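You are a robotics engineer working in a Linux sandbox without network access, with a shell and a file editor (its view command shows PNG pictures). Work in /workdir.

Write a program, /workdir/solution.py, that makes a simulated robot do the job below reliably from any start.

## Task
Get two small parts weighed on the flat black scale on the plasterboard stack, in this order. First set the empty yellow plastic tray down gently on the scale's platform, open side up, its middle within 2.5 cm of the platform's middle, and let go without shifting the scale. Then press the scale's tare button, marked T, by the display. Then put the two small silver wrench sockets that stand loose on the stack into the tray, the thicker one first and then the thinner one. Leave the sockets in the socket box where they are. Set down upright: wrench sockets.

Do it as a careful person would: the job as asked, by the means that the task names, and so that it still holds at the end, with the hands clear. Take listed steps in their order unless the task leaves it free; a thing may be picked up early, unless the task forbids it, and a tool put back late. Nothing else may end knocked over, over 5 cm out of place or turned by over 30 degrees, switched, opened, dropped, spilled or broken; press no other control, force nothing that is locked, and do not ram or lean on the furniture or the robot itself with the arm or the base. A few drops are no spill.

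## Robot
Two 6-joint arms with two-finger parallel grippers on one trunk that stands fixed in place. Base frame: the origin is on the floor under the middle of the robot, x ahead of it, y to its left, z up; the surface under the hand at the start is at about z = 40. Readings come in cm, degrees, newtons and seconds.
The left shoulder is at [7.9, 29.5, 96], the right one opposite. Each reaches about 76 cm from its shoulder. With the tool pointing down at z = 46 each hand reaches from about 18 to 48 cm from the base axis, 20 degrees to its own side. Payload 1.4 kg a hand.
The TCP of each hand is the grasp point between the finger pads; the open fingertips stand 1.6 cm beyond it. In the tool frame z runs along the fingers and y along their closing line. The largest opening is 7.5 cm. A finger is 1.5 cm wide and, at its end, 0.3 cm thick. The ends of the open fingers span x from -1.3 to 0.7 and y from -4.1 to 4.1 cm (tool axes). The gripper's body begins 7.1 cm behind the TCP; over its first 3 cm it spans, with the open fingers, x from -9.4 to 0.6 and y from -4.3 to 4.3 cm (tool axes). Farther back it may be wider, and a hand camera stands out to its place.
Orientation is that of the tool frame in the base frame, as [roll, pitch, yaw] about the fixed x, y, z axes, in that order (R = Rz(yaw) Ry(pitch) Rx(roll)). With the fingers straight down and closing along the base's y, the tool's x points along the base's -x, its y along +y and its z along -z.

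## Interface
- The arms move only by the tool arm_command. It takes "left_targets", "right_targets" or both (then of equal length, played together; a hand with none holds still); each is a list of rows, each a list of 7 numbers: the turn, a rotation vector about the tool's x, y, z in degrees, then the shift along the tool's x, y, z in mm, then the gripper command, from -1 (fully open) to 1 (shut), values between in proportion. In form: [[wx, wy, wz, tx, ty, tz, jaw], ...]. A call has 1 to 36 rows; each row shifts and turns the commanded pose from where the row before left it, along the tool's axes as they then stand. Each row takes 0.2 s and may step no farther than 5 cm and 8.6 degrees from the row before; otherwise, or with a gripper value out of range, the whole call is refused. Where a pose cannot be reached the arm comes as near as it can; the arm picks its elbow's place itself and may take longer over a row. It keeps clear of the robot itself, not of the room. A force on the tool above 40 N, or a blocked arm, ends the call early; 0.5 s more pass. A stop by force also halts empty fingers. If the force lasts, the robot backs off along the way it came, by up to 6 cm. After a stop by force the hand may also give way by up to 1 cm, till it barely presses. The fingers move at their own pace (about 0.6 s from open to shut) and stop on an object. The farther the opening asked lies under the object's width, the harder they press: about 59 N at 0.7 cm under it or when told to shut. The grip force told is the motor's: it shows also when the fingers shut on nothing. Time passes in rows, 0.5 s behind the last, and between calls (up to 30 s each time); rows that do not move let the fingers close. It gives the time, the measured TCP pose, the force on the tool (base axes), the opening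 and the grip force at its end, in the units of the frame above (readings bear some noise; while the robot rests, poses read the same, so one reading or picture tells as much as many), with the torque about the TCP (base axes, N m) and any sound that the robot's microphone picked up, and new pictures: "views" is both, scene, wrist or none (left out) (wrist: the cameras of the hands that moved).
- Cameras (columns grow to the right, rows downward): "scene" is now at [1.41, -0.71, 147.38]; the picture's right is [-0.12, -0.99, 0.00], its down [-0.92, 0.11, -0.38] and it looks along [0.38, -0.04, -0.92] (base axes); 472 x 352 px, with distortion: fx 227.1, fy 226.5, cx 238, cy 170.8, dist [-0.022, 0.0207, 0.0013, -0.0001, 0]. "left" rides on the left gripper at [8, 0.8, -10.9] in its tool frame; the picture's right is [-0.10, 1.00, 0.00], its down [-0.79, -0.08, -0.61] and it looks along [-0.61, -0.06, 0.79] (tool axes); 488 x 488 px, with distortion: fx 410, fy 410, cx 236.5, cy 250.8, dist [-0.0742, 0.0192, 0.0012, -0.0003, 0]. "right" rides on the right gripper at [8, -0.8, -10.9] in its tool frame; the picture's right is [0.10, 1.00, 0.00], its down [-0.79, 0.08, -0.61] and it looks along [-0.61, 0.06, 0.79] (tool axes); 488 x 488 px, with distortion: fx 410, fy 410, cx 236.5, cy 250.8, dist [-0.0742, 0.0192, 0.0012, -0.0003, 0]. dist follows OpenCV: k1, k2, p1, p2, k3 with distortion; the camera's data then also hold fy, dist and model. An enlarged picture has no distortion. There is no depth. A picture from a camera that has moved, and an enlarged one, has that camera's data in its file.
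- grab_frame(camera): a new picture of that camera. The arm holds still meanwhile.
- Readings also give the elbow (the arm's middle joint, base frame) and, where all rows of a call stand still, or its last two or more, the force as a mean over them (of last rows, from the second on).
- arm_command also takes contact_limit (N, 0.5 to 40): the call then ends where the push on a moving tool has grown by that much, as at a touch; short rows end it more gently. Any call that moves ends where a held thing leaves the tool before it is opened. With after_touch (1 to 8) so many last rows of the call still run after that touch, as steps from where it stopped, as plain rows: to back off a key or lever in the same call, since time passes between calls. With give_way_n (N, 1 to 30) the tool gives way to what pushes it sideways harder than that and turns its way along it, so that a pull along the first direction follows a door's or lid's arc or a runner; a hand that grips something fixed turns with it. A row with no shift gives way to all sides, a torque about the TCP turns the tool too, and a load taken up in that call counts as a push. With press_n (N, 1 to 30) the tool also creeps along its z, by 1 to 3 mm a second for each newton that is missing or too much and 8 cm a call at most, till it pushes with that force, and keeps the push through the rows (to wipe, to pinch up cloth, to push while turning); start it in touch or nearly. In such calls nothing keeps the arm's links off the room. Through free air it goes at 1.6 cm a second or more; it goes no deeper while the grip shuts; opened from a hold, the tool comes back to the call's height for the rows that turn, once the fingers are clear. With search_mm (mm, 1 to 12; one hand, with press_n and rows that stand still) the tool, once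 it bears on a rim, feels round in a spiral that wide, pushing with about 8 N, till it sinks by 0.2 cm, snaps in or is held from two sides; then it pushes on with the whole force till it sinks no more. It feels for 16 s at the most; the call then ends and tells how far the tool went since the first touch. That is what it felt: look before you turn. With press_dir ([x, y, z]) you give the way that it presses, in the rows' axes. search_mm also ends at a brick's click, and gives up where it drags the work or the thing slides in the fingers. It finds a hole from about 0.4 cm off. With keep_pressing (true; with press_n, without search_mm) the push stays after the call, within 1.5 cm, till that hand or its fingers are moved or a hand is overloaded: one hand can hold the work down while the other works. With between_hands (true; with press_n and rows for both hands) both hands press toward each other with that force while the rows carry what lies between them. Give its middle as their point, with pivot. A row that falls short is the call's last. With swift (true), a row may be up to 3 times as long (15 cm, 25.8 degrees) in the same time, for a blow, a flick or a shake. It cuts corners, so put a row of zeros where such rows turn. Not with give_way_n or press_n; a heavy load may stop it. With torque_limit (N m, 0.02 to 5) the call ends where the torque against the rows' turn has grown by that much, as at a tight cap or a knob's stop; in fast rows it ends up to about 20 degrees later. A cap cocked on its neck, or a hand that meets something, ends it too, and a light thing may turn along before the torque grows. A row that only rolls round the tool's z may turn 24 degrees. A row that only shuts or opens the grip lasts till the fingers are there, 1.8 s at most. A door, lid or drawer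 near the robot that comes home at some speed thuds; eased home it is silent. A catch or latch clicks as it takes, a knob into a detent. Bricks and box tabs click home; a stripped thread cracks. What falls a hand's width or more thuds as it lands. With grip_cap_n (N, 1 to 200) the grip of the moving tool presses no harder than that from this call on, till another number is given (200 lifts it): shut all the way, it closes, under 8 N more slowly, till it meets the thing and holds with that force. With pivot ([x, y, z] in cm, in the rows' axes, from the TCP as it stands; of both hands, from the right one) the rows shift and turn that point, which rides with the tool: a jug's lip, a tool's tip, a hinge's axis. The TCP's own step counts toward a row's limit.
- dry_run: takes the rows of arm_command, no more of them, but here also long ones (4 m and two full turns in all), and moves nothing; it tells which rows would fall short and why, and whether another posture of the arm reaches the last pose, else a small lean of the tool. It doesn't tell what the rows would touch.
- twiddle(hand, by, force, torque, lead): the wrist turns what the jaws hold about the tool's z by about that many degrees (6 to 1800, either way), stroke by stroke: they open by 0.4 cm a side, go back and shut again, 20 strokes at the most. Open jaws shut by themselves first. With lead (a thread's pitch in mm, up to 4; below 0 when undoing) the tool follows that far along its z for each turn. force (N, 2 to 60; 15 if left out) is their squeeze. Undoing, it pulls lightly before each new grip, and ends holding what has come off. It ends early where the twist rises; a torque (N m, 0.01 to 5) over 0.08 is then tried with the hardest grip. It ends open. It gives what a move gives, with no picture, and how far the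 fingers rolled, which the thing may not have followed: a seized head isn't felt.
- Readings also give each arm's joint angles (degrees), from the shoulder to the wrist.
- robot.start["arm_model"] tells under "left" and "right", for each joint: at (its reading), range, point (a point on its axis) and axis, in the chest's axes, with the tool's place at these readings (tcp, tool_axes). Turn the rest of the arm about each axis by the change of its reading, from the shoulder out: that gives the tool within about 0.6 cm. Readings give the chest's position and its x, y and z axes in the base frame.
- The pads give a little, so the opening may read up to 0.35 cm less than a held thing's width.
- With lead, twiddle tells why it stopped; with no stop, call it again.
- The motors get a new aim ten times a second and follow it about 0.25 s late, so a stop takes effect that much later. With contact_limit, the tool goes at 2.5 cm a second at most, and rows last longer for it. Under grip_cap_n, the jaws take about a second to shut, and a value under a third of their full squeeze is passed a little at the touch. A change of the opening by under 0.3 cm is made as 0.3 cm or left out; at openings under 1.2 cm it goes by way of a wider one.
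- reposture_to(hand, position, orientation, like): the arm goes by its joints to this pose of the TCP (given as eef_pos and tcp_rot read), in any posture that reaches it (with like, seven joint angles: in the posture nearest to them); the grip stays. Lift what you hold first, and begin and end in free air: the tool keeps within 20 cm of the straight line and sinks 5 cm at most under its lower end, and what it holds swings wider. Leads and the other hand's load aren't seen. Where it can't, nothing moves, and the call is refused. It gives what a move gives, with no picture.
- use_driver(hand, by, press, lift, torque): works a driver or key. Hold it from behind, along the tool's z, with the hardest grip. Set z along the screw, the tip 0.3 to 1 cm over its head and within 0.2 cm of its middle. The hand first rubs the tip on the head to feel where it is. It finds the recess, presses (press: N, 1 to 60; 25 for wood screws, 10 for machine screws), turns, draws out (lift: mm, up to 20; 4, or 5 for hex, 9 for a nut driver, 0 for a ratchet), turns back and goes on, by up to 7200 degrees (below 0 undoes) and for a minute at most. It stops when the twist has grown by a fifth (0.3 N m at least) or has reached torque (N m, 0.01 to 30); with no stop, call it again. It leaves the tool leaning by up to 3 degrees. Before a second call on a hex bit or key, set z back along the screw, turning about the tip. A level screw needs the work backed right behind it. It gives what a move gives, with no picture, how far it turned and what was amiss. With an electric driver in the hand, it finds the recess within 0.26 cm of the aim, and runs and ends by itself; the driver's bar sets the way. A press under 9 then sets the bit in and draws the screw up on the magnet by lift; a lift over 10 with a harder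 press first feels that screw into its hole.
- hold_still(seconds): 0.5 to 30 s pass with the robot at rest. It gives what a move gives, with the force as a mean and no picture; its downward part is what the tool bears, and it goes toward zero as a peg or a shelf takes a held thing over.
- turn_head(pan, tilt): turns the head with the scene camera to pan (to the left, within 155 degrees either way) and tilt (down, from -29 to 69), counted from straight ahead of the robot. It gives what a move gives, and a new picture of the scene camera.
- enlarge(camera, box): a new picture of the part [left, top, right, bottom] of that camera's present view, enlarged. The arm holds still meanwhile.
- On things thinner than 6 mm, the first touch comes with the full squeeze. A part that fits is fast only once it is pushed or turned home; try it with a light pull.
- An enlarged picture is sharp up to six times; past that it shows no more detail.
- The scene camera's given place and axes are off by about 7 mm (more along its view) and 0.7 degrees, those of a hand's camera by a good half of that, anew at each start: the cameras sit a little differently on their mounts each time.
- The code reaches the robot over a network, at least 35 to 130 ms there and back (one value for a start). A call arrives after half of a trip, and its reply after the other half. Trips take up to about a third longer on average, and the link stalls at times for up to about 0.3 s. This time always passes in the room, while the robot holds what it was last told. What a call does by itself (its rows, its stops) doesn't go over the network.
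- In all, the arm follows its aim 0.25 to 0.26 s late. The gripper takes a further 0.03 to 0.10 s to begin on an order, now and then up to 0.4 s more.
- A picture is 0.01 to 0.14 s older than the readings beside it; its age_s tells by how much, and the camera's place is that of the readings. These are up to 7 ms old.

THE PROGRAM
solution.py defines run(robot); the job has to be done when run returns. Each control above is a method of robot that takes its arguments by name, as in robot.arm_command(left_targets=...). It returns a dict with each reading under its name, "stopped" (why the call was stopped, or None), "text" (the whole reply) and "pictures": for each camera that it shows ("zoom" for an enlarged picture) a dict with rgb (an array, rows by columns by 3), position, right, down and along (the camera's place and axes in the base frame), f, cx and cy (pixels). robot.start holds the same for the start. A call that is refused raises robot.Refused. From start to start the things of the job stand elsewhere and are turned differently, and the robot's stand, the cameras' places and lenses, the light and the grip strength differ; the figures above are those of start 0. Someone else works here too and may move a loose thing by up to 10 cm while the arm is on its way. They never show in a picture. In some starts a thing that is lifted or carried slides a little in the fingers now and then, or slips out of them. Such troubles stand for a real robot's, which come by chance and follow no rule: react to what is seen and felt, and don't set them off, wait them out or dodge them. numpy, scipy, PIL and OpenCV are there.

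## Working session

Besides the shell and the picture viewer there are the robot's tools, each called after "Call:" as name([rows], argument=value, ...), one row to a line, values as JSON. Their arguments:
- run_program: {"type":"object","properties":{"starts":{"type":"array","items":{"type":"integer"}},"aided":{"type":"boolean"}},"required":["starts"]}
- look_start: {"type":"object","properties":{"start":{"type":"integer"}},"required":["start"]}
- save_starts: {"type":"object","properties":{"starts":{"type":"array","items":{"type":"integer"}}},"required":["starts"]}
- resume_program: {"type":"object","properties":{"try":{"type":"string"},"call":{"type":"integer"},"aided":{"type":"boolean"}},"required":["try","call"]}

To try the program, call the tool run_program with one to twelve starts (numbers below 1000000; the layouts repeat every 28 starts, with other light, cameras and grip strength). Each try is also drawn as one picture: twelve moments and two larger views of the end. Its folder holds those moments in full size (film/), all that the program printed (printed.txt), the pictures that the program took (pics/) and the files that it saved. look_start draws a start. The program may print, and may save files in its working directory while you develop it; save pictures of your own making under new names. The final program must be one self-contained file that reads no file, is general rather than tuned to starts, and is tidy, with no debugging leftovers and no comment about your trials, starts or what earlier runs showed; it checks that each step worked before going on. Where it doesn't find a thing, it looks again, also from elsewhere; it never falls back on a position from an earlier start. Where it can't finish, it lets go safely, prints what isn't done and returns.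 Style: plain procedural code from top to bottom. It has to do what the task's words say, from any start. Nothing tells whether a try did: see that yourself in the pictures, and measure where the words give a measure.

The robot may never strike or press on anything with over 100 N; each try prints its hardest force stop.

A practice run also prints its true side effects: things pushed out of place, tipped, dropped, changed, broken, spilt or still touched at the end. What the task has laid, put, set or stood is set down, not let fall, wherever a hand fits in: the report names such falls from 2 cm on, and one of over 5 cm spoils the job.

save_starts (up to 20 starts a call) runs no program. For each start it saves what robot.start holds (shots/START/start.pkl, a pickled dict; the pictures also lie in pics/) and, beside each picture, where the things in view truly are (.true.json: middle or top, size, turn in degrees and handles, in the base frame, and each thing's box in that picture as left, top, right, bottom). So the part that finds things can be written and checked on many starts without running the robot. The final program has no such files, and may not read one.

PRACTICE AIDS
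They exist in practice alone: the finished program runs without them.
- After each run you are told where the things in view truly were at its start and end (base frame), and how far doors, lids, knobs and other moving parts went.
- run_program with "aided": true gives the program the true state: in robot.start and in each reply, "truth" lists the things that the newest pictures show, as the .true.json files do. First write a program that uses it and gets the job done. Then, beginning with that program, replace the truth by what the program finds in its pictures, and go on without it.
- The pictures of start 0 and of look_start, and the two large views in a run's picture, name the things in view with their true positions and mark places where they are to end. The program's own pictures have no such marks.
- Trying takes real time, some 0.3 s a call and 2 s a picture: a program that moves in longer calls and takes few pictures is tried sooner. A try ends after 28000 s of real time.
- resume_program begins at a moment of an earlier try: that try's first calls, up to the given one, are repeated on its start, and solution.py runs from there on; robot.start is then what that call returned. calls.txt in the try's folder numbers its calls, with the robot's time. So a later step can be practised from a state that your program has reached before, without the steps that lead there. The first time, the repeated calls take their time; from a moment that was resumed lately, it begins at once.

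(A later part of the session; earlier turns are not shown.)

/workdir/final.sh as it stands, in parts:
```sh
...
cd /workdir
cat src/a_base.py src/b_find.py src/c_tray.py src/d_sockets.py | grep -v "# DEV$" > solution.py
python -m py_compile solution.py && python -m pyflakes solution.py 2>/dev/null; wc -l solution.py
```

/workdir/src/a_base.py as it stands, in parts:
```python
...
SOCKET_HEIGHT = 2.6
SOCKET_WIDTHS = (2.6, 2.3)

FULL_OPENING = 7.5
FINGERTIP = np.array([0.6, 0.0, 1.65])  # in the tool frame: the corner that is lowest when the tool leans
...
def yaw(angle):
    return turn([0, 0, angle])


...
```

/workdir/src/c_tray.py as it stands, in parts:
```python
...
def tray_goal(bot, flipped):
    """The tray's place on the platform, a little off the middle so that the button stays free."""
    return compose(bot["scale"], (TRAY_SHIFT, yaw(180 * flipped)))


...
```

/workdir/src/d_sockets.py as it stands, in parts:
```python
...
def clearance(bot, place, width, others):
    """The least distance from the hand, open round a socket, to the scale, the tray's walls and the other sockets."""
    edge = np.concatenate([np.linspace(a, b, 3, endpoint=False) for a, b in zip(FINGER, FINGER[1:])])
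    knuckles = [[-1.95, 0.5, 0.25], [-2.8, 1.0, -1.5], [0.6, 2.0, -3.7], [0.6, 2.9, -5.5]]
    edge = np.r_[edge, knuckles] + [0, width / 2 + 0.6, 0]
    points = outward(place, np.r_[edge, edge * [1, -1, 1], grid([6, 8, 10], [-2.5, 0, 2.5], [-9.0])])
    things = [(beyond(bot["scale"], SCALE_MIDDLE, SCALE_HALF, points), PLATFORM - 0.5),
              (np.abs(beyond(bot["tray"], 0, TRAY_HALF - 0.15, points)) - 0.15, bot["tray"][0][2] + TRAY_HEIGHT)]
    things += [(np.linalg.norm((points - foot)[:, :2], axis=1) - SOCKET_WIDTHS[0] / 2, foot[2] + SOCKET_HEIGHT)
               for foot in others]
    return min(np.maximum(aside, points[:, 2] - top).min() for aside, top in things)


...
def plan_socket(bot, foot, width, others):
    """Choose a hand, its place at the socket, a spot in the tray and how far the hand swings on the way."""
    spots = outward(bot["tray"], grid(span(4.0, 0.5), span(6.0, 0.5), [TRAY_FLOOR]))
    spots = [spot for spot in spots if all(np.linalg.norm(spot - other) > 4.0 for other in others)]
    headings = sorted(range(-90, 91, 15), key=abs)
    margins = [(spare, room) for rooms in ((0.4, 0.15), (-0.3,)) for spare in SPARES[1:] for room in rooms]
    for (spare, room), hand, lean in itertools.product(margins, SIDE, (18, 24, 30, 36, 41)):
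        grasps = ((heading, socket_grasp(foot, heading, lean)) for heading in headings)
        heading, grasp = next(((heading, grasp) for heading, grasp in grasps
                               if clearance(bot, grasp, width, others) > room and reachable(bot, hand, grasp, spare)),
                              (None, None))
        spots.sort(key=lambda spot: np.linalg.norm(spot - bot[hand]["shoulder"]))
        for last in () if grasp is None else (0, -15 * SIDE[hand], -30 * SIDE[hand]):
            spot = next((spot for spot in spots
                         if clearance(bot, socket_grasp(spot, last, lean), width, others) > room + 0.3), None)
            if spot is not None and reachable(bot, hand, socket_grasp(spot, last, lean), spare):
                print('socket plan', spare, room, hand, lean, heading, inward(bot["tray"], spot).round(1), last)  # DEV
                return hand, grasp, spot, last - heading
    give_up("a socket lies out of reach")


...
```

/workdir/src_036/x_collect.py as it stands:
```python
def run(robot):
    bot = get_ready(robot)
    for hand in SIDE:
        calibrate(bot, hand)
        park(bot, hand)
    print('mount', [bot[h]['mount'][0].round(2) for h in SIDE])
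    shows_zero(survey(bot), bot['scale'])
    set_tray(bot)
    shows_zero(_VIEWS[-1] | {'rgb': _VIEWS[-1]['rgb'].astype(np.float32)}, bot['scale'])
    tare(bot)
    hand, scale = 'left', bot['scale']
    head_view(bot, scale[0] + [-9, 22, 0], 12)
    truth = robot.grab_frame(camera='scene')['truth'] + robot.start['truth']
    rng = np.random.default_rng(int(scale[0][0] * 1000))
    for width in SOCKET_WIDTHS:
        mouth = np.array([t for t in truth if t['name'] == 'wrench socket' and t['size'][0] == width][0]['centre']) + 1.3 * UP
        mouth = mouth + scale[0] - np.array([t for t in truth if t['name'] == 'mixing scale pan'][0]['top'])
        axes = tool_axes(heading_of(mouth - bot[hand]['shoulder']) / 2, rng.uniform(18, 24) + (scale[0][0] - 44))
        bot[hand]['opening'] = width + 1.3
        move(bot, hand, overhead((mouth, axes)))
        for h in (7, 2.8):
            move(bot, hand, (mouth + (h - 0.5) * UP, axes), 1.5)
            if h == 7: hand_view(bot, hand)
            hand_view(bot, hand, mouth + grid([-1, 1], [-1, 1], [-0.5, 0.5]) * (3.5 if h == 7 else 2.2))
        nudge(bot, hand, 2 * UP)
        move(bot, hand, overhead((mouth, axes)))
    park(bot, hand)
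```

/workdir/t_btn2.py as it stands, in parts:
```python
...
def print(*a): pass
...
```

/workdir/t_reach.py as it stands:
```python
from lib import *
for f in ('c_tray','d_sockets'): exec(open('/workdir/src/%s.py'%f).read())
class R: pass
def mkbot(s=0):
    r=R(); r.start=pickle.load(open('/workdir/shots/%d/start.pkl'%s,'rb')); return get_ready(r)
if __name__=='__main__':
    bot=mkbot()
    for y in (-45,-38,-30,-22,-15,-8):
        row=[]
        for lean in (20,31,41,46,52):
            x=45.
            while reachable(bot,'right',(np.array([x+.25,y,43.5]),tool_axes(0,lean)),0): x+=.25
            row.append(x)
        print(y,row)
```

```bash
cd /workdir && cat > t_room.py <<'E'
import sys, json, io, contextlib, re
from t_reach import *
from multiprocessing import Pool
src=open('/workdir/src/d_sockets.py').read()
def layout(s):
    T=[]
    for f in glob.glob('shots/%d/pics/*.true.json'%s):
        j=json.load(open(f)); T+= j if isinstance(j,list) else j.get('things',[])
    pan=[t for t in T if t['name']=='mixing scale pan']
    so={t['size'][0]:t['centre'] for t in T if t['name']=='wrench socket'}
    return pan[0], so
def one(a):
    s,extra,e=a
    g=globals(); exec(src.replace('SOCKET_WIDTHS[0] / 2, foot[2] + SOCKET_HEIGHT)','SOCKET_WIDTHS[0] / 2 - %f, foot[2] + SOCKET_HEIGHT + %f)'%(extra,extra)),g)
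    pan,so=layout(s)
    if len(so)<2: return None
    bot=mkbot(); p=pan.get('top') or pan.get('centre')
    bot['scale']=np.array(p,float)+e,yaw(2); bot['tray']=tray_goal(bot,False)
    A,B=np.r_[so[2.6][:2],40]+e,np.r_[so[2.3][:2],40]+e
    o=io.StringIO()
    with contextlib.redirect_stdout(o):
        h,gr,spot,sw=plan_socket(bot,A,2.6,[B]); plan_socket(bot,B,2.3,[spot])
    return [re.sub(r' +',' ',l[12:].replace(' 0.4]',']')) for l in o.getvalue().strip().split('\n')]
if __name__=='__main__':
    e=np.array(eval(sys.argv[1]),float)
    with Pool(4) as P:
        R0=P.map(one,[(s,0.0,e) for s in range(28)]); R1=P.map(one,[(s,0.8,e) for s in range(28)])
    for s in range(28):
        if R0[s]: print(s,'%-38s'%R0[s][0],'(same)' if R0[s][0]==R1[s][0] else R1[s][0],'| %-38s'%R0[s][1],'->',R1[s][1])
E
nproc; time OMP_NUM_THREADS=1 python t_room.py "[0,0,0]"
```

```text
2
0 3.2 0.4 left 18 0 [-4. 5.5 ] 0         (same) | 3.2 0.4 left 30 0 [-3.5 1. ] 0         -> 3.2 0.4 left 30 0 [0. 6. ] 0
1 3.2 0.4 left 18 0 [-4. 5.5 ] 0         (same) | 3.2 0.4 left 18 0 [-4. 1. ] 0          -> 3.2 0.4 left 24 0 [-4. 0. ] 0
3 3.2 0.4 left 18 0 [-4. 5.5 ] 0         (same) | 3.2 0.4 left 18 0 [-4. 1. ] 0          -> 3.2 0.4 left 18 0 [0. 6. ] 0
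4 3.2 0.4 left 18 0 [-4. 5.5 ] 0         (same) | 3.2 0.4 left 18 0 [-4. 1. ] 0          -> 3.2 0.4 left 18 0 [0. 6. ] 0
5 3.2 0.4 left 30 0 [-3.5 5.5 ] 0        (same) | 2.5 0.4 left 36 0 [0.5 5. ] -30        -> 2.5 0.4 left 41 0 [-0. 3.5 ] -30
6 3.2 0.4 left 18 0 [-4. 5.5 ] 0         (same) | 3.2 0.4 left 30 0 [-3.5 1. ] 0         -> 3.2 0.4 left 30 0 [0. 6. ] 0
7 3.2 0.4 left 18 0 [-4. 5.5 ] 0         (same) | 3.2 0.4 left 30 0 [-3.5 1. ] 0         -> 3.2 0.4 left 30 0 [0. 6. ] 0
8 3.2 0.4 left 18 0 [-4. 5.5 ] 0         (same) | 3.2 0.4 left 18 0 [-4. 1. ] 0          -> 3.2 0.4 left 24 0 [-4. 0. ] 0
9 3.2 0.4 left 18 0 [-4. 5.5 ] 0         (same) | 3.2 0.4 left 30 0 [-3.5 1. ] 0         -> 3.2 0.4 left 30 0 [0. 6. ] 0
10 2.5 0.4 left 36 0 [-3.5 5.5 ] 0        2.5 0.4 left 36 -30 [-3.5 5.5 ] 0 | 1.9 0.15 left 41 0 [-3. 0.5 ] -15      -> 1.4 0.4 left 41 0 [-0. 3.5 ] -30
11 3.2 0.4 left 18 0 [-4. 5.5 ] 0         (same) | 3.2 0.4 left 30 0 [-3.5 1. ] 0         -> 3.2 0.4 left 30 0 [0. 6. ] 0
12 3.2 0.4 left 18 0 [-4. 5.5 ] 0         (same) | 3.2 0.4 left 18 0 [-4. 1. ] 0          -> 3.2 0.4 left 18 0 [0. 6. ] 0
13 3.2 0.4 left 18 0 [-4. 5.5 ] 0         (same) | 3.2 0.4 left 30 0 [-3.5 1. ] 0         -> 3.2 0.4 left 30 0 [0. 6. ] 0
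14 3.2 0.4 left 18 0 [-4. 5.5 ] 0         (same) | 3.2 0.4 left 30 0 [-3.5 1. ] 0         -> 3.2 0.4 left 30 0 [0. 6. ] 0
15 1.4 0.4 left 36 -15 [-3.5 5.5 ] 0      1.4 0.15 left 36 -15 [-4. 6. ] 0 | 2.5 0.4 left 36 0 [0.5 5. ] -30        -> 2.5 0.4 left 36 0 [-0. 5.5 ] -15
16 3.2 0.4 left 18 0 [-4. 5.5 ] 0         (same) | 3.2 0.4 left 30 0 [-3.5 1. ] 0         -> 3.2 0.4 left 30 0 [0. 6. ] 0
17 3.2 0.4 left 18 0 [-4. 5.5 ] 0         (same) | 3.2 0.4 left 18 0 [-4. 1. ] 0          -> 3.2 0.4 left 18 0 [0. 6. ] 0
18 3.2 0.4 left 36 0 [-3. 5.5 ] -15       (same) | 1.9 0.15 left 41 0 [-3.5 1.5 ] 0       -> 1.4 0.15 left 36 0 [-4. 0.5 ] 0
19 3.2 0.4 left 18 0 [-4. 5.5 ] 0         (same) | 3.2 0.4 left 18 0 [-4. 1. ] 0          -> 3.2 0.4 left 18 0 [0. 6. ] 0
20 3.2 0.4 left 18 0 [-4. 5.5 ] 0         (same) | 3.2 0.4 left 18 0 [-4. 1. ] 0          -> 3.2 0.4 left 24 0 [-4. 0. ] 0
21 3.2 0.4 left 18 0 [-4. 5.5 ] 0         (same) | 3.2 0.4 left 18 0 [-4. 1. ] 0          -> 3.2 0.4 left 24 0 [-4. 0. ] 0
22 3.2 0.4 left 18 0 [-4. 5.5 ] 0         (same) | 3.2 0.4 left 30 0 [-3.5 1. ] 0         -> 3.2 0.4 left 30 0 [0. 6. ] 0
23 3.2 0.4 left 18 0 [-4. 5.5 ] 0         (same) | 3.2 0.4 left 18 0 [-4. 1. ] 0          -> 3.2 0.4 left 18 0 [0. 6. ] 0
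24 2.5 0.4 left 36 0 [-3.5 5.5 ] 0        (same) | 1.9 0.15 left 41 0 [-3. 0.5 ] -15      -> 1.4 0.4 left 41 0 [-0. 3.5 ] -30
25 2.5 0.4 left 36 0 [-3.5 5.5 ] 0        (same) | 3.2 0.4 left 30 0 [-3.5 1. ] 0         -> 3.2 0.4 left 30 0 [0.5 6. ] 0
26 1.9 0.4 left 36 0 [-3.5 5.5 ] 0        (same) | 3.2 0.4 left 30 0 [-3.5 1. ] 0         -> 3.2 0.4 left 30 0 [0.5 6. ] 0
27 3.2 0.4 left 18 0 [-4. 5.5 ] 0         (same) | 3.2 0.4 left 30 0 [-3.5 1. ] 0         -> 3.2 0.4 left 30 0 [0. 6. ] 0
real	0m36.559s
user	1m9.075s
sys	0m0.297s
```

```bash
cd /workdir && cat > t_room2.py <<'E'
from t_room import *
def one(a):
    s,extra,e=a
    g=globals(); exec(src.replace('> 4.0 for other','> %f for other'%extra),g)
    pan,so=layout(s)
    bot=mkbot(); p=pan.get('top') or pan.get('centre')
    bot['scale']=np.array(p,float)+e,yaw(2); bot['tray']=tray_goal(bot,False)
    A,B=np.r_[so[2.6][:2],40]+e,np.r_[so[2.3][:2],40]+e
    o=io.StringIO()
    with contextlib.redirect_stdout(o):
        h,gr,spot,sw=plan_socket(bot,A,2.6,[B]); plan_socket(bot,B,2.3,[spot])
    return [re.sub(r' +',' ',l[12:].replace(' 0.4]',']')) for l in o.getvalue().strip().split('\n')]
if __name__=='__main__':
  S=[0,1,5,10,15,18,24]
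  for e in ([0,0,0],[1.2,-0.8,0]):
    e=np.array(e,float)
    with Pool(2) as P: R=[P.map(one,[(s,d,e) for s in S]) for d in (4.0,4.6,4.95)]
    for i,s in enumerate(S): print(s,'%-36s'%R[0][i][0],*['| %-36s'%r[i][1] for r in R])
E
time OMP_NUM_THREADS=1 python t_room2.py
```

```text
0 3.2 0.4 left 18 0 [-4. 5.5 ] 0       | 3.2 0.4 left 30 0 [-3.5 1. ] 0       | 3.2 0.4 left 30 0 [-3. 0.5 ] -15     | 3.2 0.4 left 30 0 [-3. 0.5 ] -15    
1 3.2 0.4 left 18 0 [-4. 5.5 ] 0       | 3.2 0.4 left 18 0 [-4. 1. ] 0        | 3.2 0.4 left 18 0 [-4. 0.5 ] 0       | 3.2 0.4 left 18 0 [-4. 0.5 ] 0      
5 3.2 0.4 left 30 0 [-3.5 5.5 ] 0      | 2.5 0.4 left 36 0 [0.5 5. ] -30      | 2.5 0.15 left 41 0 [-2.5 0.5 ] -30   | 2.5 0.15 left 41 0 [-2.5 0.5 ] -30  
10 2.5 0.4 left 36 0 [-3.5 5.5 ] 0      | 1.9 0.15 left 41 0 [-3. 0.5 ] -15    | 1.9 0.15 left 41 0 [-3. 0.5 ] -15    | 1.9 0.15 left 41 0 [-3. 0.5 ] -15   
15 1.4 0.4 left 36 -15 [-3.5 5.5 ] 0    | 2.5 0.4 left 36 0 [0.5 5. ] -30      | 2.5 0.15 left 41 0 [-2.5 0.5 ] -30   | 2.5 0.15 left 41 0 [-2.5 0.5 ] -30  
18 3.2 0.4 left 36 0 [-3. 5.5 ] -15     | 1.9 0.15 left 41 0 [-3.5 1.5 ] 0     | 1.9 0.15 left 41 0 [-3. 0.5 ] -15    | 1.9 0.15 left 41 0 [-3. 0.5 ] -15   
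24 2.5 0.4 left 36 0 [-3.5 5.5 ] 0      | 1.9 0.15 left 41 0 [-3. 0.5 ] -15    | 1.9 0.15 left 41 0 [-3. 0.5 ] -15    | 1.9 0.15 left 41 0 [-3. 0.5 ] -15   
0 3.2 0.4 left 24 0 [-4. 5.5 ] 0       | 3.2 0.4 left 36 0 [0. 5. ] -15       | 3.2 0.4 left 36 0 [-2.5 0.5 ] -30    | 3.2 0.4 left 36 0 [-2.5 0.5 ] -30   
1 3.2 0.4 left 18 0 [-4. 5.5 ] 0       | 3.2 0.4 left 24 0 [-4. 1. ] 0        | 3.2 0.4 left 24 0 [-4. 0.5 ] 0       | 3.2 0.4 left 24 0 [-4. 0.5 ] 0      
5 3.2 0.4 left 36 0 [-3. 5.5 ] -15     | 1.4 0.4 left 41 0 [0.5 3.5] -30      | 1.4 0.15 left 41 0 [-3. 0.5 ] -15    | 1.4 0.15 left 41 0 [-3. 0.5 ] -15   
10 1.9 0.4 left 36 0 [-3.5 5.5 ] 0      | 0.8 0.15 left 36 0 [-4. 1.5 ] 0      | 0.8 0.15 left 41 0 [-3. 0.5 ] -15    | 0.8 0.15 left 41 0 [-3. 0.5 ] -15   
15 0.8 0.4 left 41 -15 [-2. 4.5 ] 0     | 1.4 0.15 left 41 0 [-3. 0.5 ] -15    | 0.8 0.15 left 41 0 [-3. -0. ] -15    | 0.8 0.15 left 41 0 [-3. -0.5 ] -15  
18 2.5 0.15 left 36 0 [-4. 6. ] 0       | 0.8 0.4 left 41 0 [-0.5 4. ] -15     | 0.8 0.4 left 41 0 [-1. 2.5 ] -30     | 0.8 0.15 left 41 0 [-3. 1. ] -15    
24 1.9 0.4 left 36 -15 [-3.5 5.5 ] 0    | 0.8 0.15 left 41 0 [-3. 0.5 ] -15    | 0.8 0.15 left 41 0 [-3. 0.5 ] -15    | 0.8 0.15 left 41 0 [-3. 0.5 ] -15   
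real	2m10.714s
user	3m35.617s
sys	0m0.282s
```

```bash
cd /workdir && cmp solution.py final_037.py && python - <<'E'
def sub(path, old, new):
    s=open(path).read()
    assert s.count(old)==1,(path,old,s.count(old))
    open(path,'w').write(s.replace(old,new))
sub('src/a_base.py','SOCKET_WIDTHS = (2.6, 2.3)\n','SOCKET_WIDTHS = (2.6, 2.3)\nSOCKET_SPACING = 5.0                    # in the tray, so that no finger touches the other socket\n')
sub('src/d_sockets.py','np.linalg.norm(spot - other) > 4.0 for','np.linalg.norm(spot - other) > SOCKET_SPACING for')
E
./final.sh && diff final_037.py solution.py; cp solution.py final_041.py; python -c "print([(s,s%28) for s in (341,369,346,351,354,360,362,348,349,350,352,353)])"
```

```text
1098 solution.py
35a36
> SOCKET_SPACING = 5.0                    # in the tray, so that no finger touches the other socket
963c964
<     spots = [spot for spot in spots if all(np.linalg.norm(spot - other) > 4.0 for other in others)]
---
>     spots = [spot for spot in spots if all(np.linalg.norm(spot - other) > SOCKET_SPACING for other in others)]
[(341, 5), (369, 5), (346, 10), (351, 15), (354, 18), (360, 24), (362, 26), (348, 12), (349, 13), (350, 14), (352, 16), (353, 17)]
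```

Call:
run_program(starts=[341,369,346,351,354,360,362,348,349,350,352,353])

```text
start 341: the program ran to its end; ended at 172 s after 107 calls; force stops 0; side effects: none; picture: runs/041_start341/film.png
truly, at the start (base frame, cm): tees tray middle [55.3, -32.9, 42.2], turned -178.0 degrees; mixing scale pan top [49.0, -1.8, 41.8], turned -178.0 degrees; mixing scale tare button middle [43.3, 8.4, 41.9], slid to -0.0 (shut 0.0, open 0.2); wrench socket middle [47.0, 14.0, 41.3], turned 180.0 degrees; tees tray top [55.3, -32.9, 40.3], turned -178.0 degrees; wrench socket middle [35.5, 23.3, 41.3], turned -15.0 degrees; battery pack middle [53.4, -62.9, 43.8], turned -176.0 degrees; mixing scale middle [49.0, 0.0, 40.9], turned -178.0 degrees; grey wire offcut middle [52.9, 32.7, 40.7]; twin and earth drum middle [44.2, 44.0, 45.5], turned -150.0 degrees
truly, at the end (base frame, cm): tees tray middle [48.8, -3.4, 44.0], turned -179.0 degrees; mixing scale pan top [49.0, -1.8, 41.8], turned -178.0 degrees; mixing scale tare button middle [43.3, 8.4, 41.9], slid to -0.0 (shut 0.0, open 0.2); wrench socket middle [45.5, 2.0, 43.5], turned 164.0 degrees; tees tray top [48.8, -3.4, 42.1], turned -179.0 degrees; wrench socket middle [45.5, -3.2, 43.5], turned -27.0 degrees; twin and earth drum middle [44.2, 44.0, 45.5], turned -150.0 degrees; battery pack middle [53.4, -62.9, 43.8], turned -176.0 degrees; grey wire offcut middle [52.9, 32.7, 40.7]
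truly, parts that move: mixing scale tare button slides from 0 (shut) to 2 (open) mm: -0 at the start, -0 to 2 on the way, -0 at the end; angle grinder switch slides from 0 (shut) to 12 (open) mm: 0 at the start, 0 to 0 on the way, 0 at the end; bare grinder spindle turns from 0 (shut) to 360 (open) degrees: -0 at the start, -0 to -0 on the way, -0 at the end; black tool case lid turns from 0 (shut) to 105 (open) degrees: -0 at the start, -0 to -0 on the way, -0 at the end; black tool case handle turns from 0 (shut) to 90 (open) degrees: -0 at the start, -0 to -0 on the way, -0 at the end
Done: the tray stands on the tared scale with both sockets in it.

start 369: the program ran to its end; ended at 169 s after 109 calls; force stops 0; side effects: none; picture: runs/041_start369/film.png
truly, at the start (base frame, cm): tees tray middle [55.3, -32.9, 42.2], turned -178.0 degrees; mixing scale pan top [49.0, -1.8, 41.8], turned -178.0 degrees; mixing scale tare button middle [43.3, 8.4, 41.9], slid to -0.0 (shut 0.0, open 0.2); wrench socket middle [47.0, 14.0, 41.3], turned -180.0 degrees; tees tray top [55.3, -32.9, 40.3], turned -178.0 degrees; wrench socket middle [35.5, 23.3, 41.3], turned -15.0 degrees; mixing scale middle [49.0, 0.0, 40.9], turned -178.0 degrees; battery pack middle [53.4, -62.9, 43.8], turned -176.0 degrees; grey wire offcut middle [52.9, 32.7, 40.7]; twin and earth drum middle [44.2, 44.0, 45.5], turned -150.0 degrees
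truly, at the end (base frame, cm): tees tray middle [48.9, -3.3, 44.0], turned -179.0 degrees; mixing scale pan top [49.0, -1.8, 41.8], turned -178.0 degrees; mixing scale tare button middle [43.3, 8.4, 41.9], slid to -0.0 (shut 0.0, open 0.2); wrench socket middle [45.5, 2.3, 43.5], turned 165.0 degrees; tees tray top [48.9, -3.3, 42.1], turned -179.0 degrees; wrench socket middle [46.4, -2.9, 43.5], turned -45.0 degrees; twin and earth drum middle [44.2, 44.0, 45.5], turned -150.0 degrees; grey wire offcut middle [52.9, 32.7, 40.7]; battery pack middle [53.4, -62.9, 43.8], turned -176.0 degrees
truly, parts that move: mixing scale tare button slides from 0 (shut) to 2 (open) mm: -0 at the start, -0 to 2 on the way, -0 at the end; angle grinder switch slides from 0 (shut) to 12 (open) mm: 0 at the start, 0 to 0 on the way, 0 at the end; bare grinder spindle turns from 0 (shut) to 360 (open) degrees: -0 at the start, -0 to -0 on the way, -0 at the end; black tool case lid turns from 0 (shut) to 105 (open) degrees: -0 at the start, -0 to -0 on the way, -0 at the end; black tool case handle turns from 0 (shut) to 90 (open) degrees: -0 at the start, -0 to -0 on the way, -0 at the end
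Done: the tray stands on the tared scale with both sockets in it.

start 346: the program ran to its end; ended at 187 s after 110 calls; force stops 0; side effects: none; picture: runs/041_start346/film.png
truly, at the start (base frame, cm): tees tray middle [58.7, -26.8, 42.2], turned -178.0 degrees; mixing scale pan top [54.1, 3.2, 41.8], turned -178.0 degrees; mixing scale tare button middle [48.3, 13.4, 41.9], slid to -0.0 (shut 0.0, open 0.2); wrench socket middle [52.0, 19.0, 41.3], turned 180.0 degrees; tees tray top [58.7, -26.8, 40.3], turned -178.0 degrees; wrench socket middle [37.8, 20.0, 41.3], turned 58.0 degrees; mixing scale middle [54.0, 5.0, 40.9], turned -178.0 degrees; battery pack middle [58.4, -57.9, 43.8], turned -176.0 degrees; grey wire offcut middle [57.9, 37.7, 40.7]; twin and earth drum middle [49.2, 49.0, 45.5], turned -150.0 degrees
truly, at the end (base frame, cm): tees tray middle [53.7, 1.8, 44.0], turned -179.0 degrees; mixing scale pan top [54.1, 3.2, 41.8], turned -178.0 degrees; mixing scale tare button middle [48.3, 13.4, 41.9], slid to -0.0 (shut 0.0, open 0.2); wrench socket middle [50.4, 7.1, 43.5], turned 178.0 degrees; tees tray top [53.7, 1.8, 42.1], turned -179.0 degrees; wrench socket middle [51.1, 1.0, 43.5], turned 45.0 degrees; twin and earth drum middle [49.2, 49.0, 45.5], turned -150.0 degrees; battery pack middle [58.4, -57.9, 43.8], turned -176.0 degrees; grey wire offcut middle [57.9, 37.7, 40.7]
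truly, parts that move: mixing scale tare button slides from 0 (shut) to 2 (open) mm: -0 at the start, -0 to 2 on the way, -0 at the end; angle grinder switch slides from 0 (shut) to 12 (open) mm: 0 at the start, 0 to 0 on the way, 0 at the end; bare grinder spindle turns from 0 (shut) to 360 (open) degrees: -0 at the start, -0 to -0 on the way, -0 at the end; black tool case lid turns from 0 (shut) to 105 (open) degrees: -0 at the start, -0 to -0 on the way, -0 at the end
Done: the tray stands on the tared scale with both sockets in it.

start 351: the program ran to its end; ended at 173 s after 113 calls; force stops 0; side effects: none; picture: runs/041_start351/film.png
truly, at the start (base frame, cm): tees tray middle [55.7, -30.9, 42.2], turned -178.0 degrees; mixing scale pan top [49.0, -1.8, 41.8], turned -178.0 degrees; mixing scale tare button middle [43.3, 8.4, 41.9], slid to -0.0 (shut 0.0, open 0.2); wrench socket middle [53.4, 14.2, 41.3], turned -164.0 degrees; tees tray top [55.7, -30.9, 40.3], turned -178.0 degrees; wrench socket middle [41.9, 16.6, 41.3], turned 154.0 degrees; battery pack middle [53.4, -62.9, 43.8], turned -176.0 degrees; mixing scale middle [49.0, 0.0, 40.9], turned -178.0 degrees; grey wire offcut middle [52.9, 32.7, 40.7]; twin and earth drum middle [44.2, 44.0, 45.5], turned -150.0 degrees; angle grinder middle [69.3, -61.3, 46.0], turned -176.0 degrees
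truly, at the end (base frame, cm): tees tray middle [48.8, -3.3, 44.0], turned -178.0 degrees; mixing scale pan top [49.0, -1.8, 41.8], turned -178.0 degrees; mixing scale tare button middle [43.3, 8.4, 41.9], slid to -0.0 (shut 0.0, open 0.2); wrench socket middle [45.1, 1.9, 43.5], turned -143.0 degrees; tees tray top [48.8, -3.3, 42.1], turned -178.0 degrees; wrench socket middle [45.9, -3.0, 43.5], turned 127.0 degrees; twin and earth drum middle [44.2, 44.0, 45.5], turned -150.0 degrees; grey wire offcut middle [52.9, 32.7, 40.7]; battery pack middle [53.4, -62.9, 43.8], turned -176.0 degrees
truly, parts that move: mixing scale tare button slides from 0 (shut) to 2 (open) mm: -0 at the start, -0 to 2 on the way, -0 at the end; bare grinder spindle turns from 0 (shut) to 360 (open) degrees: -0 at the start, -0 to -0 on the way, -0 at the end; angle grinder switch slides from 0 (shut) to 12 (open) mm: 0 at the start, 0 to 0 on the way, 0 at the end; black tool case lid turns from 0 (shut) to 105 (open) degrees: -0 at the start, -0 to -0 on the way, -0 at the end; black tool case handle turns from 0 (shut) to 90 (open) degrees: -0 at the start, -0 to -0 on the way, -0 at the end
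Done: the tray stands on the tared scale with both sockets in it.

start 354: the program ran to its end; ended at 194 s after 113 calls; force stops 0; side effects: none; picture: runs/041_start354/film.png
truly, at the start (base frame, cm): tees tray middle [54.1, -19.8, 42.2], turned -178.0 degrees; mixing scale pan top [54.0, 3.2, 41.8], turned -178.0 degrees; mixing scale tare button middle [48.3, 13.4, 41.9], slid to -0.0 (shut 0.0, open 0.2); wrench socket middle [47.8, 19.3, 41.3], turned -21.0 degrees; tees tray top [54.1, -19.8, 40.3], turned -178.0 degrees; wrench socket middle [39.4, 21.5, 41.3], turned -110.0 degrees; grey wire offcut middle [57.9, 37.7, 40.7]; twin and earth drum middle [49.2, 49.0, 45.5], turned -150.0 degrees; mixing scale middle [54.0, 5.0, 40.9], turned -178.0 degrees; battery pack middle [58.4, -57.9, 43.8], turned -176.0 degrees
truly, at the end (base frame, cm): tees tray middle [53.4, 1.8, 44.0], turned -179.0 degrees; mixing scale pan top [54.0, 3.2, 41.8], turned -178.0 degrees; mixing scale tare button middle [48.3, 13.4, 41.9], slid to -0.0 (shut 0.0, open 0.2); wrench socket middle [50.2, 7.3, 43.5], turned -38.0 degrees; tees tray top [53.4, 1.8, 42.1], turned -179.0 degrees; wrench socket middle [50.4, 1.5, 43.5], turned -137.0 degrees; twin and earth drum middle [49.2, 49.0, 45.5], turned -150.0 degrees; battery pack middle [58.4, -57.9, 43.8], turned -176.0 degrees; grey wire offcut middle [57.9, 37.7, 40.7]
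truly, parts that move: mixing scale tare button slides from 0 (shut) to 2 (open) mm: -0 at the start, -0 to 2 on the way, -0 at the end; bare grinder spindle turns from 0 (shut) to 360 (open) degrees: -0 at the start, -0 to -0 on the way, -0 at the end; black tool case lid turns from 0 (shut) to 105 (open) degrees: -0 at the start, -0 to -0 on the way, -0 at the end
Done: the tray stands on the tared scale with both sockets in it.

start 360: the program ran to its end; ended at 190 s after 109 calls; force stops 0; side effects: none; picture: runs/041_start360/film.png
truly, at the start (base frame, cm): tees tray middle [48.7, -23.6, 42.2], turned -178.0 degrees; mixing scale pan top [54.1, 3.2, 41.8], turned -178.0 degrees; mixing scale tare button middle [48.3, 13.4, 41.9], slid to -0.0 (shut 0.0, open 0.2); wrench socket middle [53.0, 21.5, 41.3], turned 99.0 degrees; tees tray top [48.7, -23.6, 40.3], turned -178.0 degrees; wrench socket middle [40.1, 28.7, 41.3], turned 47.0 degrees; mixing scale middle [54.0, 5.0, 40.9], turned -178.0 degrees; battery pack middle [58.4, -57.9, 43.8], turned -176.0 degrees; grey wire offcut middle [57.9, 37.7, 40.7]; twin and earth drum middle [49.2, 49.0, 45.5], turned -150.0 degrees
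truly, at the end (base frame, cm): tees tray middle [54.0, 1.7, 44.0], turned -178.0 degrees; mixing scale pan top [54.1, 3.2, 41.8], turned -178.0 degrees; mixing scale tare button middle [48.3, 13.4, 41.9], slid to -0.0 (shut 0.0, open 0.2); wrench socket middle [50.4, 7.0, 43.5], turned 97.0 degrees; tees tray top [54.0, 1.7, 42.1], turned -178.0 degrees; wrench socket middle [51.1, 1.2, 43.5], turned 18.0 degrees; twin and earth drum middle [49.2, 49.0, 45.5], turned -150.0 degrees; battery pack middle [58.4, -57.9, 43.8], turned -176.0 degrees; grey wire offcut middle [57.9, 37.7, 40.7]
truly, parts that move: mixing scale tare button slides from 0 (shut) to 2 (open) mm: -0 at the start, -0 to 2 on the way, -0 at the end; angle grinder switch slides from 0 (shut) to 12 (open) mm: 0 at the start, 0 to 0 on the way, 0 at the end; bare grinder spindle turns from 0 (shut) to 360 (open) degrees: -0 at the start, -0 to -0 on the way, -0 at the end; black tool case lid turns from 0 (shut) to 105 (open) degrees: -0 at the start, -0 to -0 on the way, -0 at the end; black tool case handle turns from 0 (shut) to 90 (open) degrees: -0 at the start, -0 to -0 on the way, -0 at the end
Done: the tray stands on the tared scale with both sockets in it.

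start 362: the program ran to its end; ended at 196 s after 138 calls; force stops 0; side effects: none; picture: runs/041_start362/film.png
truly, at the start (base frame, cm): tees tray middle [47.3, -30.5, 42.2], turned -178.0 degrees; mixing scale pan top [49.1, 3.2, 41.8], turned -178.0 degrees; mixing scale tare button middle [43.3, 13.4, 41.9], slid to -0.0 (shut 0.0, open 0.2); wrench socket middle [54.2, 21.4, 41.3], turned -159.0 degrees; tees tray top [47.3, -30.5, 40.3], turned -178.0 degrees; wrench socket middle [36.1, 27.0, 41.3], turned 46.0 degrees; mixing scale middle [49.0, 5.0, 40.9], turned -178.0 degrees; grey wire offcut middle [52.9, 37.7, 40.7]; twin and earth drum middle [44.2, 49.0, 45.5], turned -150.0 degrees; battery pack middle [53.4, -57.9, 43.8], turned -176.0 degrees
truly, at the end (base frame, cm): tees tray middle [48.2, 1.5, 44.0], turned -179.0 degrees; mixing scale pan top [49.1, 3.2, 41.8], turned -178.0 degrees; mixing scale tare button middle [43.3, 13.4, 41.9], slid to -0.0 (shut 0.0, open 0.2); wrench socket middle [44.2, 6.5, 43.5], turned -164.0 degrees; tees tray top [48.2, 1.5, 42.1], turned -179.0 degrees; wrench socket middle [44.0, 0.9, 43.5], turned 46.0 degrees; twin and earth drum middle [44.2, 49.0, 45.5], turned -150.0 degrees; battery pack middle [53.4, -57.9, 43.8], turned -176.0 degrees; grey wire offcut middle [52.9, 37.7, 40.7]
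truly, parts that move: mixing scale tare button slides from 0 (shut) to 2 (open) mm: -0 at the start, -0 to 2 on the way, -0 at the end; bare grinder spindle turns from 0 (shut) to 360 (open) degrees: -0 at the start, -0 to -0 on the way, -0 at the end; angle grinder switch slides from 0 (shut) to 12 (open) mm: 0 at the start, 0 to 0 on the way, 0 at the end; black tool case lid turns from 0 (shut) to 105 (open) degrees: -0 at the start, -0 to -0 on the way, -0 at the end; black tool case handle turns from 0 (shut) to 90 (open) degrees: -0 at the start, -0 to -0 on the way, -0 at the end
Done: the tray stands on the tared scale with both sockets in it.

start 348: the program ran to its end; ended at 165 s after 109 calls; force stops 0; side effects: none; picture: runs/041_start348/film.png
truly, at the start (base frame, cm): tees tray middle [44.0, -18.8, 42.2], turned -178.0 degrees; mixing scale pan top [44.1, 3.2, 41.8], turned -178.0 degrees; mixing scale tare button middle [38.3, 13.4, 41.9], slid to -0.0 (shut 0.0, open 0.2); wrench socket middle [37.6, 19.9, 41.3], turned 57.0 degrees; tees tray top [44.0, -18.8, 40.3], turned -178.0 degrees; wrench socket middle [29.4, 26.2, 41.3], turned 83.0 degrees; grey wire offcut middle [47.9, 37.7, 40.7]; twin and earth drum middle [39.2, 49.0, 45.5], turned -150.0 degrees; mixing scale middle [44.0, 5.0, 40.9], turned -178.0 degrees
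truly, at the end (base frame, cm): tees tray middle [44.2, 1.9, 44.0], turned -179.0 degrees; mixing scale pan top [44.1, 3.2, 41.8], turned -178.0 degrees; mixing scale tare button middle [38.3, 13.4, 41.9], slid to -0.0 (shut 0.0, open 0.2); wrench socket middle [39.7, 7.1, 43.5], turned 57.0 degrees; tees tray top [44.2, 1.9, 42.1], turned -179.0 degrees; wrench socket middle [40.0, 1.5, 43.5], turned 80.0 degrees; twin and earth drum middle [39.2, 49.0, 45.5], turned -150.0 degrees; battery pack middle [48.4, -57.9, 43.8], turned -176.0 degrees; grey wire offcut middle [47.9, 37.7, 40.7]
truly, parts that move: mixing scale tare button slides from 0 (shut) to 2 (open) mm: -0 at the start, -0 to 2 on the way, -0 at the end; bare grinder spindle turns from 0 (shut) to 360 (open) degrees: -0 at the start, -0 to -0 on the way, -0 at the end; black tool case lid turns from 0 (shut) to 105 (open) degrees: -0 at the start, -0 to -0 on the way, -0 at the end; black tool case handle turns from 0 (shut) to 90 (open) degrees: -0 at the start, -0 to -0 on the way, -0 at the end
Done: the tray stands on the tared scale with both sockets in it.

start 349: the program ran to its end; ended at 163 s after 109 calls; force stops 0; side effects: none; picture: runs/041_start349/film.png
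truly, at the start (base frame, cm): tees tray middle [53.2, -30.0, 42.2], turned -178.0 degrees; mixing scale pan top [49.0, 3.2, 41.8], turned -178.0 degrees; mixing scale tare button middle [43.3, 13.4, 41.9], slid to -0.0 (shut 0.0, open 0.2); wrench socket middle [47.0, 19.0, 41.3], turned -180.0 degrees; tees tray top [53.2, -30.0, 40.3], turned -178.0 degrees; wrench socket middle [33.4, 31.2, 41.3], turned -128.0 degrees; mixing scale middle [49.0, 5.0, 40.9], turned -178.0 degrees; battery pack middle [53.4, -57.9, 43.8], turned -176.0 degrees; grey wire offcut middle [52.9, 37.7, 40.7]; twin and earth drum middle [44.2, 49.0, 45.5], turned -150.0 degrees; angle grinder middle [69.3, -56.3, 46.0], turned -176.0 degrees; angle grinder switch middle [71.8, -56.6, 46.8], slid to 0.0 (shut 0.0, open 1.2)
truly, at the end (base frame, cm): tees tray middle [49.5, 2.2, 44.0], turned -178.0 degrees; mixing scale pan top [49.0, 3.2, 41.8], turned -178.0 degrees; mixing scale tare button middle [43.3, 13.4, 41.9], slid to -0.0 (shut 0.0, open 0.2); wrench socket middle [45.0, 7.5, 43.5], turned 180.0 degrees; tees tray top [49.5, 2.2, 42.1], turned -178.0 degrees; wrench socket middle [46.6, 1.6, 43.5], turned -131.0 degrees; twin and earth drum middle [44.2, 49.0, 45.5], turned -150.0 degrees; battery pack middle [53.4, -57.9, 43.8], turned -176.0 degrees; grey wire offcut middle [52.9, 37.7, 40.7]
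truly, parts that move: mixing scale tare button slides from 0 (shut) to 2 (open) mm: -0 at the start, -0 to 2 on the way, -0 at the end; angle grinder switch slides from 0 (shut) to 12 (open) mm: 0 at the start, 0 to 0 on the way, 0 at the end; bare grinder spindle turns from 0 (shut) to 360 (open) degrees: -0 at the start, -0 to -0 on the way, -0 at the end; black tool case lid turns from 0 (shut) to 105 (open) degrees: -0 at the start, -0 to -0 on the way, -0 at the end; black tool case handle turns from 0 (shut) to 90 (open) degrees: -0 at the start, -0 to -0 on the way, -0 at the end
Done: the tray stands on the tared scale with both sockets in it.

start 350: the program ran to its end; ended at 189 s after 122 calls; force stops 0; side effects: none; picture: runs/041_start350/film.png
truly, at the start (base frame, cm): tees tray middle [53.9, -30.3, 42.2], turned -178.0 degrees; mixing scale pan top [49.0, 3.2, 41.8], turned -178.0 degrees; mixing scale tare button middle [43.3, 13.4, 41.9], slid to -0.0 (shut 0.0, open 0.2); wrench socket middle [47.0, 19.0, 41.3], turned -180.0 degrees; tees tray top [53.9, -30.3, 40.3], turned -178.0 degrees; wrench socket middle [32.2, 32.1, 41.3], turned -21.0 degrees; battery pack middle [53.4, -57.9, 43.8], turned -176.0 degrees; mixing scale middle [49.0, 5.0, 40.9], turned -178.0 degrees; grey wire offcut middle [52.9, 37.7, 40.7]; twin and earth drum middle [44.2, 49.0, 45.5], turned -150.0 degrees; angle grinder middle [69.3, -56.3, 46.0], turned -176.0 degrees; angle grinder switch middle [71.8, -56.6, 46.8], slid to 0.0 (shut 0.0, open 1.2)
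truly, at the end (base frame, cm): tees tray middle [49.0, 2.2, 44.0], turned -179.0 degrees; mixing scale pan top [49.0, 3.2, 41.8], turned -178.0 degrees; mixing scale tare button middle [43.3, 13.4, 41.9], slid to -0.0 (shut 0.0, open 0.2); wrench socket middle [44.7, 7.6, 43.5], turned 179.0 degrees; tees tray top [49.0, 2.2, 42.1], turned -179.0 degrees; wrench socket middle [45.5, 2.2, 43.5], turned -21.0 degrees; twin and earth drum middle [44.2, 49.0, 45.5], turned -150.0 degrees; battery pack middle [53.4, -57.9, 43.8], turned -176.0 degrees; grey wire offcut middle [52.9, 37.7, 40.7]
truly, parts that move: mixing scale tare button slides from 0 (shut) to 2 (open) mm: -0 at the start, -0 to 1.9 on the way, -0 at the end; angle grinder switch slides from 0 (shut) to 12 (open) mm: 0 at the start, 0 to 0 on the way, 0 at the end; bare grinder spindle turns from 0 (shut) to 360 (open) degrees: -0 at the start, -0 to -0 on the way, -0 at the end; black tool case lid turns from 0 (shut) to 105 (open) degrees: -0 at the start, -0 to -0 on the way, -0 at the end
Done: the tray stands on the tared scale with both sockets in it.

start 352: the program ran to its end; ended at 167 s after 113 calls; force stops 0; side effects: none; picture: runs/041_start352/film.png
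truly, at the start (base frame, cm): tees tray middle [56.3, -18.1, 42.2], turned -178.0 degrees; mixing scale pan top [49.0, 3.2, 41.8], turned -178.0 degrees; mixing scale tare button middle [43.3, 13.4, 41.9], slid to -0.0 (shut 0.0, open 0.2); wrench socket middle [35.9, 16.3, 41.3], turned -110.0 degrees; tees tray top [56.3, -18.1, 40.3], turned -178.0 degrees; battery pack middle [53.4, -57.9, 43.8], turned -176.0 degrees; mixing scale middle [49.0, 5.0, 40.9], turned -178.0 degrees; grey wire offcut middle [52.9, 37.7, 40.7]; twin and earth drum middle [44.2, 49.0, 45.5], turned -150.0 degrees; angle grinder middle [69.3, -56.3, 46.0], turned -176.0 degrees; angle grinder switch middle [71.8, -56.6, 46.8], slid to 0.0 (shut 0.0, open 1.2)
truly, at the end (base frame, cm): tees tray middle [49.3, 2.0, 44.0], turned -179.0 degrees; mixing scale pan top [49.0, 3.2, 41.8], turned -178.0 degrees; mixing scale tare button middle [43.3, 13.4, 41.9], slid to -0.0 (shut 0.0, open 0.2); wrench socket middle [44.6, 7.4, 43.5], turned -110.0 degrees; tees tray top [49.3, 2.0, 42.1], turned -179.0 degrees; wrench socket middle [45.7, 2.2, 43.5], turned 74.0 degrees; twin and earth drum middle [44.2, 49.0, 45.5], turned -150.0 degrees; battery pack middle [53.4, -57.9, 43.8], turned -176.0 degrees; grey wire offcut middle [52.9, 37.7, 40.7]
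truly, parts that move: mixing scale tare button slides from 0 (shut) to 2 (open) mm: -0 at the start, -0 to 2 on the way, -0 at the end; angle grinder switch slides from 0 (shut) to 12 (open) mm: 0 at the start, 0 to 0 on the way, 0 at the end; bare grinder spindle turns from 0 (shut) to 360 (open) degrees: -0 at the start, -0 to -0 on the way, -0 at the end; black tool case lid turns from 0 (shut) to 105 (open) degrees: -0 at the start, -0 to -0 on the way, -0 at the end; black tool case handle turns from 0 (shut) to 90 (open) degrees: -0 at the start, -0 to -0 on the way, -0 at the end
Done: the tray stands on the tared scale with both sockets in it.

start 353: the program ran to its end; ended at 171 s after 119 calls; force stops 0; side effects: none; picture: runs/041_start353/film.png
truly, at the start (base frame, cm): tees tray middle [47.8, -31.1, 42.2], turned -178.0 degrees; mixing scale pan top [44.0, 3.2, 41.8], turned -178.0 degrees; mixing scale tare button middle [38.3, 13.4, 41.9], slid to -0.0 (shut 0.0, open 0.2); wrench socket middle [45.4, 20.4, 41.3], turned -132.0 degrees; tees tray top [47.8, -31.1, 40.3], turned -178.0 degrees; wrench socket middle [29.0, 25.5, 41.3], turned 48.0 degrees; mixing scale middle [44.0, 5.0, 40.9], turned -178.0 degrees; battery pack middle [48.4, -57.9, 43.8], turned -176.0 degrees; grey wire offcut middle [47.9, 37.7, 40.7]; angle grinder middle [64.3, -56.3, 46.0], turned -176.0 degrees; twin and earth drum middle [39.2, 49.0, 45.5], turned -150.0 degrees; black tool case lid middle [82.9, 6.0, 52.6], turned to -0.0 degrees (shut 0.0, open 105.0)
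truly, at the end (base frame, cm): tees tray middle [43.6, 1.8, 44.0], turned -178.0 degrees; mixing scale pan top [44.0, 3.2, 41.8], turned -178.0 degrees; mixing scale tare button middle [38.3, 13.4, 41.9], slid to -0.0 (shut 0.0, open 0.2); wrench socket middle [39.1, 7.2, 43.5], turned -132.0 degrees; tees tray top [43.6, 1.8, 42.1], turned -178.0 degrees; wrench socket middle [39.7, 1.7, 43.5], turned 46.0 degrees; twin and earth drum middle [39.2, 49.0, 45.5], turned -150.0 degrees; battery pack middle [48.4, -57.9, 43.8], turned -176.0 degrees; grey wire offcut middle [47.9, 37.7, 40.7]
truly, parts that move: mixing scale tare button slides from 0 (shut) to 2 (open) mm: -0 at the start, -0 to 2 on the way, -0 at the end; black tool case lid turns from 0 (shut) to 105 (open) degrees: -0 at the start, -0 to -0 on the way, -0 at the end; bare grinder spindle turns from 0 (shut) to 360 (open) degrees: -0 at the start, -0 to -0 on the way, -0 at the end; angle grinder switch slides from 0 (shut) to 12 (open) mm: 0 at the start, 0 to 0 on the way, 0 at the end; black tool case handle turns from 0 (shut) to 90 (open) degrees: -0 at the start, -0 to -0 on the way, -0 at the end
Done: the tray stands on the tared scale with both sockets in it.
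```

```bash
cd /workdir && python t_stages.py 041 0 6; python t_stages.py 041 6 12; python - <<'E'
import numpy as np
d={341:(48.8,-3.4,49,-1.8),369:(48.9,-3.3,49,-1.8),346:(53.7,1.8,54.1,3.2),351:(48.8,-3.3,49,-1.8),354:(53.4,1.8,54,3.2),360:(54,1.7,54.1,3.2),362:(48.2,1.5,49.1,3.2),348:(44.2,1.9,44.1,3.2),349:(49.5,2.2,49,3.2),350:(49,2.2,49,3.2),352:(49.3,2,49,3.2),353:(43.6,1.8,44,3.2)}
print({k:round(float(np.hypot(a-c,b-e)),2) for k,(a,b,c,e) in d.items()})
E
grep -il "thud\|refus" runs/041_*/calls.txt runs/041_*/printed.txt
```

```text
runs/041_start341 4
runs/041_start346 4
runs/041_start348 4
runs/041_start349 4
runs/041_start350 5
runs/041_start351 4
runs/041_start352 4
runs/041_start353 5
runs/041_start354 4
runs/041_start360 4
runs/041_start362 5
runs/041_start369 4
{341: 1.61, 369: 1.5, 346: 1.46, 351: 1.51, 354: 1.52, 360: 1.5, 362: 1.92, 348: 1.3, 349: 1.12, 350: 1.0, 352: 1.24, 353: 1.46}
```

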